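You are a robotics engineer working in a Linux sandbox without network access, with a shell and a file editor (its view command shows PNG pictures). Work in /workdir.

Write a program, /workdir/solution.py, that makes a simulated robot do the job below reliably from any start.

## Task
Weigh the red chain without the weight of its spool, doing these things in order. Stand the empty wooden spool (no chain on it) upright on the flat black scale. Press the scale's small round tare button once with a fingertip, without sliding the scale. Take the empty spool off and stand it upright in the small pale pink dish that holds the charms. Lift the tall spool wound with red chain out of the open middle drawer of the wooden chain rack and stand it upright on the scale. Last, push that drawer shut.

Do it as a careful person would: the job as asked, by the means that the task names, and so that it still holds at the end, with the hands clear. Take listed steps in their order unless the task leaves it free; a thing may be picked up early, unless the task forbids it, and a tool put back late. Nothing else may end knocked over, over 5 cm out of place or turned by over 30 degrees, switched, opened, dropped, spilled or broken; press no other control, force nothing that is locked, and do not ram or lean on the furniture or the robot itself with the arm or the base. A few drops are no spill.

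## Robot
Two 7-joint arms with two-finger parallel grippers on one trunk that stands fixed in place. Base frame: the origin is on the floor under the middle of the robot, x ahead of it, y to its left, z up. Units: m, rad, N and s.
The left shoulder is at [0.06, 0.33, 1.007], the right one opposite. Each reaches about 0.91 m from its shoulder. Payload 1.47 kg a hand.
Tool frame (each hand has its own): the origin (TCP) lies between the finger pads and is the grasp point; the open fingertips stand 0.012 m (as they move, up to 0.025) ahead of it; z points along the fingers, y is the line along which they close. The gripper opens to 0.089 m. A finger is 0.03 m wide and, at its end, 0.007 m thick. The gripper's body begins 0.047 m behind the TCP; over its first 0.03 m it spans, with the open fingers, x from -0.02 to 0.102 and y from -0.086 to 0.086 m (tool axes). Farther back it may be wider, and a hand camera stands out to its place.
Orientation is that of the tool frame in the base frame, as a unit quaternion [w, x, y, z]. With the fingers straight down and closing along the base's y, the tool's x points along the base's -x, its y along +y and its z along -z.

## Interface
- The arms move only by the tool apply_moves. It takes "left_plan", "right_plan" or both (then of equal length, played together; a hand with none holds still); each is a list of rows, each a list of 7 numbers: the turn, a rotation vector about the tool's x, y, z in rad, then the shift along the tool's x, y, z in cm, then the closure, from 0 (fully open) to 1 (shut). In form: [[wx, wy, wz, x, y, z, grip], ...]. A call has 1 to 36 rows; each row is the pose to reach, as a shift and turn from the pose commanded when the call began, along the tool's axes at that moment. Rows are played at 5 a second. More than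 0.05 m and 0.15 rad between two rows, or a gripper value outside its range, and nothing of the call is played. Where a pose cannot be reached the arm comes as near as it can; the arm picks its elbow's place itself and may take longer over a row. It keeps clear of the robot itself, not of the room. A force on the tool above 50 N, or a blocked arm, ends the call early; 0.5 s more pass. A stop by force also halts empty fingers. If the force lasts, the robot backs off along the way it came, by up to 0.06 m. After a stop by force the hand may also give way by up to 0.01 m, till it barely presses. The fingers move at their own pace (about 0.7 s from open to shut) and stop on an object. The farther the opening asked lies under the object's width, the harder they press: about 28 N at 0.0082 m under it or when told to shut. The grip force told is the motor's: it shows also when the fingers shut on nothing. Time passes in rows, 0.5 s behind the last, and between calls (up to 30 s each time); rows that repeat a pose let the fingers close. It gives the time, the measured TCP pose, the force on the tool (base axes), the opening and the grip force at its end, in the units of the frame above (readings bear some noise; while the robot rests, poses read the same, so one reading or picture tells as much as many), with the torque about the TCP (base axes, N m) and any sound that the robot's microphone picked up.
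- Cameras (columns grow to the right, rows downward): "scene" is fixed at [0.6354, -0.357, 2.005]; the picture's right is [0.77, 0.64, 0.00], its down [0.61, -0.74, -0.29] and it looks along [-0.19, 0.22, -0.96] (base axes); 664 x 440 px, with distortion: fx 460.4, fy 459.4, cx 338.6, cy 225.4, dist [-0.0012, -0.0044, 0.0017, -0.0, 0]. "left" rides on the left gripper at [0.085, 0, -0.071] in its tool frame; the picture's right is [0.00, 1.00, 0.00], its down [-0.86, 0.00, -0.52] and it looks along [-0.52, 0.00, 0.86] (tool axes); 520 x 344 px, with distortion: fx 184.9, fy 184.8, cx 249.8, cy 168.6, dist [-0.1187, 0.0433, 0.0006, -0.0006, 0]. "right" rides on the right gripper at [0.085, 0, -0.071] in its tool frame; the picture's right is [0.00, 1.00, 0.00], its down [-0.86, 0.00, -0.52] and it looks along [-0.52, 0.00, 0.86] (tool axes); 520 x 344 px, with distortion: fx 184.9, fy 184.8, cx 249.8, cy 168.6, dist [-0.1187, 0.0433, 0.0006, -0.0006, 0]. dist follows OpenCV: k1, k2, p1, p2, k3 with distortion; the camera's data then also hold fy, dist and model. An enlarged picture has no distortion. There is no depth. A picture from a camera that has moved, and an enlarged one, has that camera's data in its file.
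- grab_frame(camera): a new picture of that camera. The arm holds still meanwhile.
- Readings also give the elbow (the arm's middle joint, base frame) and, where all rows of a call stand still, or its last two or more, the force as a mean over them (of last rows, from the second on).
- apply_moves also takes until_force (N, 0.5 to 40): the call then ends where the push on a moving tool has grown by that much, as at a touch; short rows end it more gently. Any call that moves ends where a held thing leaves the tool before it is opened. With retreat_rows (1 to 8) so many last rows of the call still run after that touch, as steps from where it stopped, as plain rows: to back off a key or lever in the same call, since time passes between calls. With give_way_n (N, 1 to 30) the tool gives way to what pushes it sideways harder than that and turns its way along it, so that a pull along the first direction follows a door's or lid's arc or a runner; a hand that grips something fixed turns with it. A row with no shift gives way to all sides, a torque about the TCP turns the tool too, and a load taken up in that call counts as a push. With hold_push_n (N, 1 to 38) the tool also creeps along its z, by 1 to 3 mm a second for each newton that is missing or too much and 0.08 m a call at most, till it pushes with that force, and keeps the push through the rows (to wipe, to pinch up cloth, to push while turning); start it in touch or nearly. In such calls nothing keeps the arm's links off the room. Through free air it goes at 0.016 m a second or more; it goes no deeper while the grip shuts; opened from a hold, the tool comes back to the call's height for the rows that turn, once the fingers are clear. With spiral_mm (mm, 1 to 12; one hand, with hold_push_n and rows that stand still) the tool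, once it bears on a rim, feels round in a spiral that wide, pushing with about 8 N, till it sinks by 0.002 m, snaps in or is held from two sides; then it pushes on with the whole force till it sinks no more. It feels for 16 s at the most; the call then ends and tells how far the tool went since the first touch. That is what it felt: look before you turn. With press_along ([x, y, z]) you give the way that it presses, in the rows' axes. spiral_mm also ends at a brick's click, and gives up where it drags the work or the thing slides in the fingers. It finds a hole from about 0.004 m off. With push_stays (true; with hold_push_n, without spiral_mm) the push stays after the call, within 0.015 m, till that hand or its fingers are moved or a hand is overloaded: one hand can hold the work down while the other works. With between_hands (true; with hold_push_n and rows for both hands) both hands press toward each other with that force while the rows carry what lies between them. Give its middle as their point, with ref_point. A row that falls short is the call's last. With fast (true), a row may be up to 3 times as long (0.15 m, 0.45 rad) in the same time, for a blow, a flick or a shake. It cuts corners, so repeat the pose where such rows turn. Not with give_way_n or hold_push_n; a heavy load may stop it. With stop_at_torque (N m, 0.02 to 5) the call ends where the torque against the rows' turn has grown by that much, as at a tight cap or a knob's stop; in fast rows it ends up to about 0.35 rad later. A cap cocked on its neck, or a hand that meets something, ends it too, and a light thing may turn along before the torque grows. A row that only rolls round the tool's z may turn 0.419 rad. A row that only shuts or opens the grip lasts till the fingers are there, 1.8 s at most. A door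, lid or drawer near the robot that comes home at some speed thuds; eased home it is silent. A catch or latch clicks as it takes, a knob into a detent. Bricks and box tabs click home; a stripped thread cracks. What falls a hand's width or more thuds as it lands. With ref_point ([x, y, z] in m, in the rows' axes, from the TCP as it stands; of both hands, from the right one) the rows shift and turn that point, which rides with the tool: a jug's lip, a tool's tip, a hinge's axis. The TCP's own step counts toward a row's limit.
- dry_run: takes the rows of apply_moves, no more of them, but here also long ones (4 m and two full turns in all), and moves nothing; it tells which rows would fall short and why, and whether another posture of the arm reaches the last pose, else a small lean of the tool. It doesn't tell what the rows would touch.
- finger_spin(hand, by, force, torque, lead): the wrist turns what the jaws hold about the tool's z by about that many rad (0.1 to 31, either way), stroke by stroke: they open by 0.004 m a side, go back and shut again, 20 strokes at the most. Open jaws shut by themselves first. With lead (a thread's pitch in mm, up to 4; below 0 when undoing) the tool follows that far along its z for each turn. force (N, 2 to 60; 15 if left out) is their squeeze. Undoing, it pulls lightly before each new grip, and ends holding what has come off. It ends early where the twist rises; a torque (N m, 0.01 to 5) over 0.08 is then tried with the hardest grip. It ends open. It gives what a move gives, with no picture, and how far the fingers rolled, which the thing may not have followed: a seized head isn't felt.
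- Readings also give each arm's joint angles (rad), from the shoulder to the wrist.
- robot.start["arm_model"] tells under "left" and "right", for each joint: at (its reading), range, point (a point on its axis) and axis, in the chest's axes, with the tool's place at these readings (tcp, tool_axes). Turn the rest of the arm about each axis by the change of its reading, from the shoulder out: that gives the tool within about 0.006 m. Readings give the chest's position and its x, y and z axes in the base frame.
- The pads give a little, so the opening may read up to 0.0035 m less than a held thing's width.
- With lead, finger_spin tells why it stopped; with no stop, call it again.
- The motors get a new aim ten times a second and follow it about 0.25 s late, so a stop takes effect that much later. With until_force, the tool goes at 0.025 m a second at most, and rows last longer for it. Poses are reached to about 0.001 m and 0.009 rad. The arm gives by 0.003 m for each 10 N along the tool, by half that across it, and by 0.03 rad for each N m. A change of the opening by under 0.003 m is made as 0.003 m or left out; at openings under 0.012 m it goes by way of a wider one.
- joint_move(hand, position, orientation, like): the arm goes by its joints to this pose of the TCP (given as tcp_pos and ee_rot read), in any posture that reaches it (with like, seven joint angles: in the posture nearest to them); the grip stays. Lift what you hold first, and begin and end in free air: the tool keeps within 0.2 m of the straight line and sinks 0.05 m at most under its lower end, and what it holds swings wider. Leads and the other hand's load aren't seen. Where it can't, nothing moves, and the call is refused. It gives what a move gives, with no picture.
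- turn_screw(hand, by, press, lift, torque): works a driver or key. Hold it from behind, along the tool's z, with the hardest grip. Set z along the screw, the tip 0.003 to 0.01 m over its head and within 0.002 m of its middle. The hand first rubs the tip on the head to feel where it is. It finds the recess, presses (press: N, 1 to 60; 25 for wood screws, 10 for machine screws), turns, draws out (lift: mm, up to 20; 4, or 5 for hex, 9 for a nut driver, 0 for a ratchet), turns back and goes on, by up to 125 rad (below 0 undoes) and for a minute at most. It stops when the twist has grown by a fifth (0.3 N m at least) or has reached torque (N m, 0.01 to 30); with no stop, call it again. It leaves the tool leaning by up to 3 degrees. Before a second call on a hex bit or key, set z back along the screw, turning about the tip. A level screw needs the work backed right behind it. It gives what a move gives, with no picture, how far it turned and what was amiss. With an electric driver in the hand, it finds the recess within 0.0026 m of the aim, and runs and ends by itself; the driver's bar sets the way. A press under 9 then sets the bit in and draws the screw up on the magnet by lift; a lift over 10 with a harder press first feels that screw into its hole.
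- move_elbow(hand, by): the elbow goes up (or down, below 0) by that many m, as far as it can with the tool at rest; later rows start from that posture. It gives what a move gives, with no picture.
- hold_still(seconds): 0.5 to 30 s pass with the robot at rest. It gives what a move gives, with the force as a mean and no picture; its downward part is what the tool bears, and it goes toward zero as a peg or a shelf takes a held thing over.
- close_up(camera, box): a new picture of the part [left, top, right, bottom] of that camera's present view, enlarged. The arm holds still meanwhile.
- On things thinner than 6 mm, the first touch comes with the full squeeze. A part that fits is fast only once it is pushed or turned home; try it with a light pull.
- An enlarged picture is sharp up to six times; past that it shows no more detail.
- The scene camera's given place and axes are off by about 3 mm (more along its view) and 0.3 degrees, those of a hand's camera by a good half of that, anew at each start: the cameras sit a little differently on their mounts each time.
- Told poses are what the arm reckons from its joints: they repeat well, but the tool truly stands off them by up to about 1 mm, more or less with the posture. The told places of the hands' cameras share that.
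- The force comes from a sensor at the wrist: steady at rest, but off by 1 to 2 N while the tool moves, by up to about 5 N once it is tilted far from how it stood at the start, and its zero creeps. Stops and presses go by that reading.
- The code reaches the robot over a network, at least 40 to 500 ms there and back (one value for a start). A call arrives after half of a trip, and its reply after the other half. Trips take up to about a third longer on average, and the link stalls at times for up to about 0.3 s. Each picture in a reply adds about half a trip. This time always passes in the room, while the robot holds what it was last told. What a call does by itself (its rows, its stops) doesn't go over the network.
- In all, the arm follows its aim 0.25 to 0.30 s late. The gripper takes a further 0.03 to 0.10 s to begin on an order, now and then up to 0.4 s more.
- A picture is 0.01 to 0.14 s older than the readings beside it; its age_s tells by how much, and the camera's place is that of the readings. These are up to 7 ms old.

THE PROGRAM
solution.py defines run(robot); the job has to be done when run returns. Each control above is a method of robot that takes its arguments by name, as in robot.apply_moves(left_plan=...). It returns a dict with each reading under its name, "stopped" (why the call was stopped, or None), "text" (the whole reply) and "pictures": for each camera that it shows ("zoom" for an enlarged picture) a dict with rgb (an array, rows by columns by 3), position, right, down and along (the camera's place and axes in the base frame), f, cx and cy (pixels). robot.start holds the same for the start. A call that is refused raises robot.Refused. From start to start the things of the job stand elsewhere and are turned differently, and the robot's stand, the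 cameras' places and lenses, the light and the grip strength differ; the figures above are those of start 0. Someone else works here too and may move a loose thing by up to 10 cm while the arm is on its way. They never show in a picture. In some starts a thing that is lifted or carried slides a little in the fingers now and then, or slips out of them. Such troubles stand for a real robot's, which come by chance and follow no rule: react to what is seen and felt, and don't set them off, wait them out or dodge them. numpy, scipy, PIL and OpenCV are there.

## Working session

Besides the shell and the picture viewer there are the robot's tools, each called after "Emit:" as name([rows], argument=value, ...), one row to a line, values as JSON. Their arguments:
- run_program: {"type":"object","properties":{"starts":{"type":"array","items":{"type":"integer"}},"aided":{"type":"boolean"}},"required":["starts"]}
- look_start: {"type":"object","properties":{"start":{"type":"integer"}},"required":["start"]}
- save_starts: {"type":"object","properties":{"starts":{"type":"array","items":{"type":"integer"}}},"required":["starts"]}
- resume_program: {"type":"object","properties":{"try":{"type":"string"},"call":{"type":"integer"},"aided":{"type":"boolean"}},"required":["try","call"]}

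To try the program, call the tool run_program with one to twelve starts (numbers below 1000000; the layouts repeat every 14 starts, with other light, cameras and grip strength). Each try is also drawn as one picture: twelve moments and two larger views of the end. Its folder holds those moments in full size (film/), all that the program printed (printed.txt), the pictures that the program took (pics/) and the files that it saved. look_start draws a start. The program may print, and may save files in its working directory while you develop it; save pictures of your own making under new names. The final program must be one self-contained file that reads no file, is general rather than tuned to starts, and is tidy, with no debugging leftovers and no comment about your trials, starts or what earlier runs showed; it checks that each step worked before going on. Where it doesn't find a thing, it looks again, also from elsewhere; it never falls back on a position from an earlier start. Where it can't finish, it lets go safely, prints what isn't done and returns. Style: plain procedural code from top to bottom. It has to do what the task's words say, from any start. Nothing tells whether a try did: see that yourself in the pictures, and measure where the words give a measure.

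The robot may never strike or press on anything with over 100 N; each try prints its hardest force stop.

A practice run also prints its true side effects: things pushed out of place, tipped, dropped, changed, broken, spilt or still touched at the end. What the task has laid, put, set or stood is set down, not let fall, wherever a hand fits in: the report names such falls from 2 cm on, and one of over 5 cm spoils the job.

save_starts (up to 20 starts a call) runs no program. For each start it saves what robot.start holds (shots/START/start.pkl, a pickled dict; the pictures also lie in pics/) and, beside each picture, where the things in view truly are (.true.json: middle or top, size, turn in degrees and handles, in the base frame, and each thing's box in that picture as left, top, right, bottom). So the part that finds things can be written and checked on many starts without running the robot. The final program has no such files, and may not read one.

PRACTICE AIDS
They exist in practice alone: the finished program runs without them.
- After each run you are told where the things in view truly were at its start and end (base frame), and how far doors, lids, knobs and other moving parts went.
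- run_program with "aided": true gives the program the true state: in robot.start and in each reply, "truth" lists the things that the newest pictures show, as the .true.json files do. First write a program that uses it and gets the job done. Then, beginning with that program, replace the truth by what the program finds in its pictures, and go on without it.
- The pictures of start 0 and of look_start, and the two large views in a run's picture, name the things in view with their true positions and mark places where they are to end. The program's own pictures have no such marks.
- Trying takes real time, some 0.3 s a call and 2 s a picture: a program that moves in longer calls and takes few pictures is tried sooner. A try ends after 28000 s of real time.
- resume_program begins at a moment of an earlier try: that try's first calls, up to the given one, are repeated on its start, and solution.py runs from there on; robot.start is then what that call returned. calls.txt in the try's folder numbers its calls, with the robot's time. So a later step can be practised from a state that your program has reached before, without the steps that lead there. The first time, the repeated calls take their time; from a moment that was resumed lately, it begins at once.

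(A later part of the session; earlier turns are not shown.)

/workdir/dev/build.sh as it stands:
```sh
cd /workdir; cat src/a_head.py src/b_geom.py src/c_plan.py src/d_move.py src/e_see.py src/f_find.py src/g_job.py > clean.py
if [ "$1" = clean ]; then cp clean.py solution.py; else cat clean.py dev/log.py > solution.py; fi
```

```bash
cd /workdir && cat src/g_job.py
```

```text
# ---------------------------------------------------------------- choosing grips and rests

def tip_at(tilt):
    """The point of the tool that holds a lying spool with the fingers' lower corners just off the ground."""
    return np.array([-0.004 * tilt / (30 * DEG), 0.0, TIP_Z])


def grip_at(hand, name, pose, opening, cost, end=1):
    """A grip at a pose: where the spool sits in the tool, and the way in and out."""
    tool, place = tool_axes(pose), found[name]
    lift = max(CLUTTER_Z - ground(place), 0.025)
    return dict(hand=hand, name=name, opening=opening, cost=cost + 0.5 * apart(hover(pose), hand_pose(hand)),
                middle=(place[:3] - pose[:3]) @ tool, axis=end * axis_of(place) @ tool,
                hover=hover(pose), way_in=[shifted(pose, 0, 0.022), pose], way_out=[shifted(pose, 0, lift)])


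def drawer_grips(hand, name):
    """The grip on a spool that stands in the drawer. It leaves over the drawer's right side, toward the bench."""
    rack, place = found["rack"], found[name]
    way = off_peg(place[:3] - SPOOL_H / 2 * UP)
    q, reached = easy_posture(hand, way)
    leftward = level(rack[3] + np.pi / 2)
    high, swing, tilt, beyond = grid([3, 4], np.arange(0, -46, -15) * DEG, np.array([0, 8]) * DEG, [0.085, 0.05])
    outside = way[high] + np.outer(swing, (0, 0, 0, 1, 0)) + np.outer(tilt, (0, 0, 0, 0, 1))
    outside[:, :3] -= np.outer((place[:3] - rack[:3]) @ leftward + beyond, leftward)
    stages = [way[high] + share * (outside - way[high]) for share in (1, 0.75, 0.5, 0.25)]
    cost = strain(hand, stages, 2 * SPOOL_R, furniture()) / 4 + 0.3 * (high - 3) - swing + tilt - 8 * (beyond - 0.085)
    best = np.argmin(cost)
    if lying(place) or not reached.all() or not np.isfinite(cost[best]):
        return []
    grip = grip_at(hand, name, way[0], NARROW, cost[best] + 2 * max(0.0, 1 - q[:, 3].min()))
    return [dict(grip, hover=way[-1], way_in=way[-2::-1], way_out=[*way[1:high[best] + 1], outside[best]])]


def grips(hand, name):
    """The ways in which a hand can take a spool where it is, each at its easiest heading."""
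    place = found[name]
    if over(place, "rack", TRAY_BOX):
        return drawer_grips(hand, name)
    middle, axis = place[:3], axis_of(place)
    top, any_way = middle + SPOOL_H / 2 * UP, bearing(hand, place) + np.arange(-90, 91, 15) * DEG
    if lying(place):
        ways = []
        for end in (1, -1):
            along, flange = np.array([place[3] + (end < 0) * np.pi]), middle + 0.02 * end * axis
            for point, opening, heading, tilts, fee in ((flange, NARROW, along, (-30, -25, -20, 0, 20, 40), 0.0),
                                                        (middle, 0.033, along, (-20, 0, 20, 35, 50), 0.5),
                                                        (middle, 0.056, along + np.pi / 2, (0, 20, 35, 50), 0.7)):
                ways += [(point, tip_at(tilt), opening, heading, tilt, fee, end if name in unsure else 1)
                         for tilt in np.array(tilts) * DEG]
    elif axis[2] > 0:
        ways = [(top, FLANGE_AT, STRADDLE, any_way, tilt, 0.5 * abs(tilt - 30 * DEG), 1)
                for tilt in np.arange(10, 51, 10) * DEG]
    else:
        ways = [(top, tip_at(-30 * DEG), STRADDLE, any_way, tilt, 3 * abs(tilt - 60 * DEG), 1)
                for tilt in np.array([40, 50, 60]) * DEG]
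    choices, solids = [], surroundings(name)
    for point, tool_point, opening, heading, tilt, fee, end in ways:
        poses = pose_for(point, tool_point, heading, tilt)
        cost = strain(hand, [poses, hover(poses)], opening, solids) + fee
        if np.isfinite(cost.min()):
            best = np.argmin(cost + 0.5 * apart(hover(poses), hand_pose(hand)))
            choices.append(grip_at(hand, name, poses[best], opening, cost[best], end))
    return choices


def goal_spots(goal):
    """Where a spool may stand on the scale or in the dish, and a fee for being off the middle."""
    if goal == "dish":
        return np.array([[*found["dish"][:2], DISH_FLOOR_Z + CHARM_H]]), np.zeros(1)
    radius, angle = grid([0.015, 0.03], np.arange(8) * 45 * DEG)
    radius, angle = np.append(0, radius), np.append(0, angle)
    return on(found["scale"], PAN_AT, SCALE_Z) + radius[:, None] * level(angle), 20 * radius


def bench_spots(name):
    """Bare spots of the bench near a spool and in easy reach, and a fee for each."""
    spots = spots_around(on(found["rack"], WORK_MIDDLE), 0.34, 0.025, BENCH_Z)
    free, margin = distance(spots + 0.01 * UP, standing_about(name)), inland(spots)
    stretch = np.min([gap(spots, arms[hand]["point"][0]) for hand in HANDS], axis=0)
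    fees = (4 * clutter(spots) + 3 * gap(spots, found[name]) + 15 * np.maximum(stretch - 0.6, 0)
            + 3 * np.exp(-np.abs(free) / 0.025) + 3 * np.exp(-np.abs(margin) / 0.04))
    fees[(free < 0.028) | (margin < 0.03) | (ground(spots) > BENCH_Z)] = np.inf
    best = np.argsort(fees)[:90]
    return spots[best], fees[best]


def rests(grip, spots, fees, upright):
    """Poses that stand or lay a gripped spool on the spots, their heights of rest and their costs."""
    hand, tilts = grip["hand"], np.arange(-35, 71, 5) * DEG
    lean = carried(grip, pose_for(np.zeros(3), np.zeros(3), 0.0, tilts))[:, 4]
    off = lean if upright else np.abs(lean - np.pi / 2)
    nearest = np.argsort(off + 0.1 * np.abs(tilts - 30 * DEG))[:4]
    fitting = nearest[off[nearest] < (13 if upright else 21) * DEG]
    swings = np.arange(-60, 61, 20) if upright else np.arange(-120, 121, 30)
    spot, swing, k = grid(np.arange(len(spots)), swings * DEG, fitting)
    middles = spots[spot] + np.outer(half_height(lean[k]), UP)
    poses = pose_for(middles, grip["middle"], bearing(hand, middles) + swing, tilts[k])
    cost = strain(hand, [poses, shifted(poses, 0, 0.047)], grip["opening"], surroundings(grip["name"]))
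    return poses, spots[spot, 2], cost + fees[spot] + 3 * off[k]


def onward(name, places, goal):
    """How awkward it is for the better hand to take spools from these places and stand them on the goal."""
    flat, solids, costs = lying(places[0]), surroundings(name), []
    tilt, put_tilt = (-30 * DEG, 60 * DEG) if flat else (30 * DEG, 35 * DEG)
    spots, _ = goal_spots(goal)
    spot, swing = grid(np.arange(len(spots)), np.arange(-60, 61, 20) * DEG)
    for hand in HANDS:
        take = pose_for(places[:, :3] + 0.02 * axis_of(places), tip_at(tilt) if flat else FLANGE_AT,
                        places[:, 3] if flat else bearing(hand, places), tilt)
        put = pose_for(spots[spot] + SPOOL_H * UP, tip_at(tilt) if flat else FLANGE_AT,
                       bearing(hand, spots[spot]) + swing, put_tilt)
        putting = min(strain(hand, [put], STRADDLE, solids).min(), 8 if flat else np.inf)
        costs.append(strain(hand, [take, hover(take)], STRADDLE, solids) + putting)
    return np.min(costs, axis=0)


def easiest_rest(grip, poses, heights, cost, on_goal):
    if not np.isfinite(cost).any():
        return None
    best = np.argmin(cost + 0.5 * apart(poses, hand_pose(grip["hand"])) * laden(grip["hand"]))
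    lift = max(CLUTTER_Z - heights[best], 0.025)
    return dict(hand=grip["hand"], opening=0.0, cost=cost[best], on_goal=on_goal, pose=poses[best], lift=lift,
                hover=shifted(poses[best], 0.045 * on_goal, lift))


def goal_rest(grip, goal):
    """The easiest way to stand a gripped spool on the goal, or None."""
    return easiest_rest(grip, *rests(grip, *goal_spots(goal), True), True)


def bench_rest(grip, goal):
    """A halt on the bench from which a new grip gets the spool to the goal, or None."""
    spots, fees = bench_spots(grip["name"])
    for upright in (True, False):
        poses, heights, cost = rests(grip, spots, fees, upright)
        usable = np.isfinite(cost)
        if usable.any():
            places = carried(grip, poses[usable])
            places[:, 4] = 0 if upright else np.pi / 2
            places[:, 2] = BENCH_Z + half_height(places[:, 4])
            cost[usable] += onward(grip["name"], places, goal)
            if np.isfinite(cost).any():
                return easiest_rest(grip, poses, heights, cost, False)
    return None


def plan_grip(name, goal):
    """The easiest grip that brings a spool straight to the goal, else to a halt on the bench."""
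    choices = sorted((grip for hand in HANDS for grip in grips(hand, name)), key=lambda grip: grip["cost"])
    direct = [(grip["cost"] + rest["cost"], k) for k, grip in enumerate(choices) if (rest := goal_rest(grip, goal))]
    if direct:
        return choices[min(direct)[1]]
    for grip in choices:
        if bench_rest(grip, goal):
            return grip
    raise Stuck(f"no hand can bring {TITLES[name]} to {TITLES[goal]}")


def plan_rest(goal):
    rest = goal_rest(held, goal) or bench_rest(held, goal)
    if rest is None:
        raise Stuck(f"{TITLES[goal]} is out of reach")
    return rest


def plan_press():
    """The easiest pose that puts a fingertip on the tare button."""
    button, choices = on(found["scale"], BUTTON_AT, BUTTON_Z), []
    swing, tilt = grid(np.arange(-60, 61, 20) * DEG, np.arange(20, 51, 5) * DEG)
    for hand in HANDS:
        poses = pose_for(button, FINGERTIP, bearing(hand, button) + swing, tilt)
        cost = (strain(hand, [shifted(poses, 0, 0.004)], 0.0, surroundings())
                + strain(hand, [hover(poses)], FULL_WIDTH, surroundings())
                + 0.5 * np.abs(tilt - 25 * DEG) + 0.5 * apart(hover(poses), hand_pose(hand)))
        pose = poses[np.argmin(cost)]
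        choices.append(dict(hand=hand, opening=FULL_WIDTH, cost=cost.min(), pose=pose, hover=hover(pose)))
    press = min(choices, key=lambda choice: choice["cost"])
    if not np.isfinite(press["cost"]):
        raise Stuck("the tare button is out of reach")
    return press


def plan_push():
    """The hand that pushes the drawer, and its poses before the drawer, short of the end and past the end."""
    rack, choices = found["rack"], []
    inward, tip = level(rack[3]), FINGERTIP * (-1, 1, 1)
    now_at, shut_at = on(found["drawer"], DRAWER_POST, POST_Z), on(rack, DRAWER_POST, POST_Z) + DRAWER_TRAVEL * inward
    swing, tilt = grid(np.arange(-30, 31, 10) * DEG, np.arange(45, 86, 5) * DEG)
    stages = [pose_for(point, tip, rack[3] + swing, tilt)
              for point in (now_at - 0.05 * inward, shut_at - 0.02 * inward, shut_at + 0.015 * inward)]
    for hand in HANDS:
        cost = (strain(hand, stages[:1], 0.0, surroundings())
                + strain(hand, stages[1:2], 0.0, boxes(rack, [RACK_BOX, BENCH_BOX] + BESIDE_RACK) + spool_solids())
                + strain(hand, stages[2:], 0.0, boxes(rack, BESIDE_RACK))
                + np.abs(swing) + 0.3 * np.abs(tilt - 60 * DEG))
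        choices.append((cost.min(), hand, [poses[np.argmin(cost)] for poses in stages]))
    cost, hand, poses = min(choices, key=lambda choice: choice[0])
    if not np.isfinite(cost):
        raise Stuck("the drawer is out of reach")
    return hand, poses


# ---------------------------------------------------------------- the job

def go_to(robot, hand, pose, opening):
    """Clear the other hand away and bring this one to a pose."""
    park(robot, other_hand(hand))
    set_width(robot, hand, opening)
    if not travel(robot, hand, pose):
        raise Stuck(f"the {hand} hand finds no free way")


def close_in(robot, name, plan, *details):
    """Bring a hand over its work on a thing, and plan anew until the thing is seen where it was before."""
    choice = plan(*details)
    for leeway in np.arange(1, 11) * 0.003:
        hand, expected = choice["hand"], found[name]
        go_to(robot, hand, choice["hover"], choice["opening"])
        if not choice.get("on_goal", True):
            return choice
        camera = find(robot, name, hand)
        before, choice = choice, plan(*details)
        agrees = gap(expected, found[name]) < leeway and apart(before["hover"], choice["hover"]) < 0.02 + leeway
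        if agrees and choice["hand"] == hand and (camera == hand or held):
            if apart(hand_pose(hand), choice["hover"]) > 0.03:
                go_to(robot, hand, choice["hover"], choice["opening"])
            set_width(robot, hand, choice["opening"])
            return choice
    raise Stuck(f"{TITLES[name]} can't be seen well enough")


def pick(robot, name, goal):
    """Take hold of a spool and lift it clear. Tells whether that worked."""
    grip = close_in(robot, name, plan_grip, name, goal)
    hand = grip["hand"]
    if over(found[name], "rack", TRAY_BOX):
        refit_rack(robot, hand)
    way = [grip["hover"], *grip["way_in"]]
    if not move(robot, hand, way[:-1], until_force=8):
        move(robot, hand, way[-1:], 0.003, until_force=5)
    if apart(hand_pose(hand), way[-1]) < 0.007:
        set_width(robot, hand, 0.0)
    if not 0.012 < now[hand + "_width"] < grip["opening"] - 0.005:
        set_width(robot, hand, grip["opening"])
        nearest = np.argmin(apart(np.array(way), hand_pose(hand)))
        move(robot, hand, way[max(nearest - 1, 0)::-1])
        return False
    held.update(grip)
    try:
        move(robot, hand, grip["way_out"][:1], 0.007)
        if len(grip["way_out"]) > 1:
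            move(robot, hand, grip["way_out"][1:], 0.016)
    except Slipped:
        nearest = np.argmin(apart(np.array(grip["way_out"]), hand_pose(hand)))
        move(robot, hand, grip["way_out"][min(nearest + 1, len(grip["way_out"]) - 1):])
        raise
    return True


def lower(robot, pose):
    """Let the held spool down to about a pose until it touches, and leave it there."""
    hand, name = held["hand"], held["name"]
    move(robot, hand, [shifted(pose, 0, 0.012)], 0.004, until_force=6)
    for _ in range(2):
        move(robot, hand, [shifted(pose, 0, -0.01)], 0.001, until_force=3)
        if hand_pose(hand)[2] < pose[2] + 0.004:
            break
    place = carried(held, hand_pose(hand))
    place[4] = np.round(place[4] / (np.pi / 2)) * np.pi / 2
    place[2] = ground(place) + half_height(place[4])
    found[name], opening = place, held["opening"]
    held.clear()
    set_width(robot, hand, opening)
    move(robot, hand, [shifted(hand_pose(hand), 0, 0.025), hover(pose)], 0.01)


def stands_on(name, goal):
    """Whether a spool was last seen upright on the scale's pan or on the dish's floor."""
    middle, reach = (found["dish"], 0.03) if goal == "dish" else (on(found["scale"], PAN_AT), 0.06)
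    return found[name][4] < 0.3 and gap(found[name], middle) < reach


def bring(robot, name, goal):
    """Stand a spool upright on the scale or in the dish, however it lies and wherever it gets to."""
    if name not in found:
        find(robot, name)
    for _ in range(10):
        try:
            if not pick(robot, name, goal):
                continue
            hand = held["hand"]
            rest = close_in(robot, goal, plan_rest, goal)
            move(robot, hand, [shifted(rest["pose"], 0, rest["lift"])])
            lower(robot, rest["pose"])
        except Slipped:
            note(robot.hold_still(seconds=2))
            find(robot, name)
            continue
        if rest["on_goal"]:
            find(robot, goal, hand)
        find(robot, name, hand)
        if rest["on_goal"] and name not in tumbled and stands_on(name, goal):
            return
    raise Stuck(f"{TITLES[name]} won't stand where it should")


def tare(robot):
    """Press the tare button once; again only if it neither clicked nor set the display to zero."""
    for _ in range(4):
        press = close_in(robot, "scale", plan_press)
        hand, pose = press["hand"], press["pose"]
        if shows_zero(robot, hand):
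            find(robot, "empty", hand)
            if not stands_on("empty", "scale"):
                bring(robot, "empty", "scale")
                continue
        go_to(robot, hand, press["hover"], 0.0)
        move(robot, hand, [shifted(pose, 0, 0.025), shifted(pose, 0, 0.007)], 0.008)
        rows = steps(hand_pose(hand), [shifted(hand_pose(hand), 0, -0.015)], 0.001)
        play(robot, hand, rows + [shifted(rows[-1], 0, up) for up in (0.008, 0.02)], until_force=6, retreat_rows=2)
        clicked = "click" in now["text"]
        move(robot, hand, [press["hover"]], 0.01)
        set_width(robot, hand, FULL_WIDTH)
        if clicked or shows_zero(robot, hand):
            return
    raise Stuck("the tare button doesn't answer")


def shut_drawer(robot):
    """Push the drawer in by its right post, and ease it home till it latches or is seen to be shut."""
    for _ in range(3):
        hand, (before, short, past) = plan_push()
        go_to(robot, hand, before, 0.0)
        stopped = move(robot, hand, [short], 0.008, until_force=15) or move(robot, hand, [past], 0.002, until_force=10)
        home = stopped and apart(hand_pose(hand), past) < 0.027
        latched = home and "click" in now["text"]
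        move(robot, hand, [before])
        park(robot, hand)
        place = None if latched else drawer_out(robot)
        if home and place is None:
            found["drawer"] = np.array([*on(found["rack"], (DRAWER_TRAVEL, 0), BENCH_Z), *found["rack"][3:]])
            return
        if place is not None:
            found["drawer"] = place
    raise Stuck("the drawer won't shut")


def check_spools(robot):
    """See that both spools still stand where they belong, and put right what doesn't."""
    for name, goal in (("empty", "dish"), ("red", "scale")):
        find(robot, goal)
        find(robot, name)
        if not stands_on(name, goal):
            bring(robot, name, goal)


def let_go(robot):
    """Set a spool that is still held down on what lies under it."""
    place = carried(held, hand_pose(held["hand"]))
    try:
        lower(robot, shifted(hand_pose(held["hand"]), 0, ground(place) + half_height(place[4]) - place[2]))
    except Slipped:
        print("The spool slipped out on the way down.")


def run(robot):
    note(robot.start)
    load_arms(robot.start)
    closure.update(left=0.0, right=0.0)
    to_do = ["stand the empty spool on the scale", "press the tare button", "stand the empty spool in the dish",
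             "stand the red spool on the scale", "shut the drawer", "check the spools"]
    try:
        survey(robot)
        bring(robot, "empty", "scale")
        to_do.pop(0)
        tare(robot)
        to_do.pop(0)
        bring(robot, "empty", "dish")
        to_do.pop(0)
        bring(robot, "red", "scale")
        to_do.pop(0)
        shut_drawer(robot)
        to_do.pop(0)
        check_spools(robot)
        print("Done.")
    except (Stuck, robot.Refused) as trouble:
        print(f"Stopped: {trouble}. Not done: {', '.join(to_do)}.")
        if held:
            let_go(robot)
    if "rack" in found:
        for hand in HANDS:
            park(robot, hand)
```

```bash
cd /workdir && cat dev/log.py && cat dev/sum.sh && cat dev/drop.py && cat dev/harness.sh && ls runs | tail -5
```

```text
# ---- development logging
import pickle, time, traceback
np.set_printoptions(precision=3,suppress=True,linewidth=200)
TRUE={}; LOG=open('log.txt','w'); CALLS=[0]; NP=[0]
def log(*a): print('%3d %6.1f'%(CALLS[0],now.get('t') or 0),*a,file=LOG,flush=True)
TN={'empty':'empty spool','red':'red enamel chain spool','scale':'bench scale','dish':'charm dish'}
_note=note
def note(reply):
    for t in reply.get('truth',[]): TRUE[t['name']]=dict(t,t=reply.get('t') or 0)
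    CALLS[0]+=1
    return _note(reply)
_play=play
def play(robot,hand,poses,**o):
    try: s=_play(robot,hand,poses,**o)
    except Slipped: log('SLIPPED',hand_pose(hand),now['stopped']); raise
    log('   move',hand[0],len(poses),hand_pose(hand),'miss %.1f'%(1000*apart(hand_pose(hand),np.array(poses[-1]))),'F',np.round(now[hand+'_wrist_force'],1),'w',now[hand+'_width'],(s or '')[:40],'CLICK' if 'click' in now['text'] else '','THUD' if 'thud' in now['text'] else '')
    return s
_prepared=prepared
def prepared(p,camera,soft):
    NP[0]+=1; q=dict(p); q['state']={k:v for k,v in now.items() if k not in('text','arm_model')}; q['state'].update(held=dict(held),found=dict(found),unsure=set(unsure))
    pickle.dump(q,open('x_%03d_%s%s.pkl'%(NP[0],camera,'_z' if soft>1 else ''),'wb'))
    return _prepared(p,camera,soft)
def tinfo(name):
    t=TRUE.get(TN[name])
    if not t or name not in found: return ''
    c=np.array(t.get('centre') or t['top']); return 'err %s tilt %s age %.0f'%(np.round(1000*(found[name][:3]-c)),t.get('tilt'),now['t']-t['t'])
_see=see
def see(robot,camera,name,centre,reach):
    n=NP[0]; old=found.get(name); r=_see(robot,camera,name,centre,reach)
    log('SEE',camera,name,r,'pics %d-%d'%(n+1,NP[0]),found.get(name),'' if old is None else 'shift %.0f'%(1000*gap(old,found[name])),'unsure' if name in unsure else '',tinfo(name))
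    if held and TRUE.get(TN[held['name']]):
        t=TRUE[TN[held['name']]]; log('   in hand off',np.round(1000*(np.array(t['centre'])-carried(held,hand_pose(held['hand']))[:3]),1),'tilt',t['tilt'],'age %.0f'%(now['t']-t['t']))
    return r
def traced(name,show):
    f=globals()[name]
    def g(*a):
        t=time.time(); r=f(*a); log(name,[x for x in a if isinstance(x,str)],show(r),'%.1fs'%(time.time()-t)); return r
    globals()[name]=g
traced('plan_grip',lambda g:(g['hand'],g['way_in'][-1],g['opening'],round(g['cost'],2)))
traced('plan_rest',lambda g:(g['hand'],g['pose'],g['on_goal'],round(g['cost'],2)))
traced('plan_press',lambda g:(g['hand'],g['pose'],round(g['cost'],2)))
traced('plan_route',lambda r:r is not None)
for n in('shows_zero','drawer_out','likeness','sight_rack','pick','plan_push'): traced(n,lambda r:r)
_search=search; LAST=[]
def search(picture,shape,*a):
    r=_search(picture,shape,*a)
    if r and (picture['softness']>1 or shape not in('face','profile')): log('      fit',picture['camera'],NP[0],shape,' '.join('%.2f'%x[1] for x in r[:3]))
    return r
_run=run
def run(robot):
    try: _run(robot)
    except Exception: log(traceback.format_exc()); raise
    log('END',found)
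# sum.sh RUNPREFIX : slips, misses and odd events of each try
for d in /workdir/runs/$1*; do echo "$(basename $d) slips $(grep -c SLIPPED $d/log.txt) misses $(grep -c 'SEE.*False' $d/log.txt) nopick $(grep -c 'pick .*False' $d/log.txt) noroute $(grep -c 'plan_route.*False' $d/log.txt) clicks $(grep -c CLICK $d/log.txt) thud $(grep -c THUD $d/log.txt) moved $(grep SEE $d/log.txt | grep -cE 'shift ([2-9][0-9]|[0-9]{3})') $(grep likeness $d/log.txt | awk '{printf "%.2f ",$5}') $(head -c 70 $d/printed.txt | head -1)"; done


# ---- practice harness: go straight for the red spool and let it fall on its way out
_play2=play; DROP=dict(gone=0.0,done=False)
def play(robot,hand,poses,**o):
    if laden(hand) and held['name']==DROP['name'] and not DROP['done']:
        poses=np.array(poses); pts=np.vstack([hand_pose(hand)[:3],poses[:,:3]]); d=DROP['gone']+np.cumsum(np.linalg.norm(np.diff(pts,axis=0),axis=1))
        DROP['gone']=d[-1]
        if d[-1]>DROP['at']:
            k=int(np.argmax(d>DROP['at'])); DROP['done']=True
            tcp,tool=hand_frame(hand); ps=np.vstack([poses[:k+1]]+[poses[min(k+1,len(poses)-1)]]*2)
            turns=Rotation.from_matrix(tool.T@tool_axes(ps)).as_rotvec()
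            rows=np.column_stack([turns,100*(ps[:,:3]-tcp)@tool,np.full(len(ps),closure[hand])]); rows[max(k-1,0):,6]=0.6
            note(robot.apply_moves(**{hand+'_plan':rows.tolist()})); note(robot.hold_still(seconds=1))
            log('DROP',DROP['at'],hand_pose(hand))
            return _play2(robot,hand,[hand_pose(hand)]*6)
    return _play2(robot,hand,poses,**o)
def local_red():
    t=TRUE[TN['red']]; d=np.array(t['centre'])-found['rack'][:3]
    return 'x %.3f y %.3f z %.3f tilt %s yaw %.0f age %.0f'%(d@level(found['rack'][3]),d@level(found['rack'][3]+np.pi/2),d[2]-0.14,t['tilt'],t['yaw']-found['rack'][3]/DEG,now['t']-t['t'])
def run(robot):
    note(robot.start); load_arms(robot.start); closure.update(left=0.0,right=0.0)
    rng=np.random.default_rng(int(robot.start['pictures']['scene']['rgb'].sum())); DROP['at']=rng.uniform(0.035,0.19 if MODE!='empty' else 0.26); DROP['name']='empty' if MODE=='empty' else 'red'
    try:
        survey(robot)
        if MODE=='look':
            find(robot,'red')
            try: pick(robot,'red','scale')
            except Slipped: pass
            hand=look_out(robot,on(found['rack'],(0,0.12),TRAY_Z)); f=snap(robot,hand); enlarge(robot,f,on(found['rack'],(0,0.12),TRAY_Z),0.075)
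            print('at %.3f'%DROP['at'],local_red(),'pic',NP[0])
            try: print(find(robot,'red',hand),found['red'])
            except Stuck as e: print(e)
        elif MODE=='empty':
            second=rng.random()<0.35; DROP['done']=second; bring(robot,'empty','scale')
            if second: DROP['done']=False; bring(robot,'empty','dish')
            print('at %.3f'%DROP['at'],second,DROP['done'],'Done.')
        else:
            bring(robot,'red','scale'); print('at %.3f'%DROP['at'],'Done.')
    except Stuck as e: print('Stuck',e)
    except Exception: log(traceback.format_exc()); raise
cd /workdir; sh dev/build.sh; (cat solution.py dev/drop.py; echo "MODE='$1'") > tmp/s.py && cp tmp/s.py solution.py
021_start131
021_start132
021_start133
021_start134
021_start135
```

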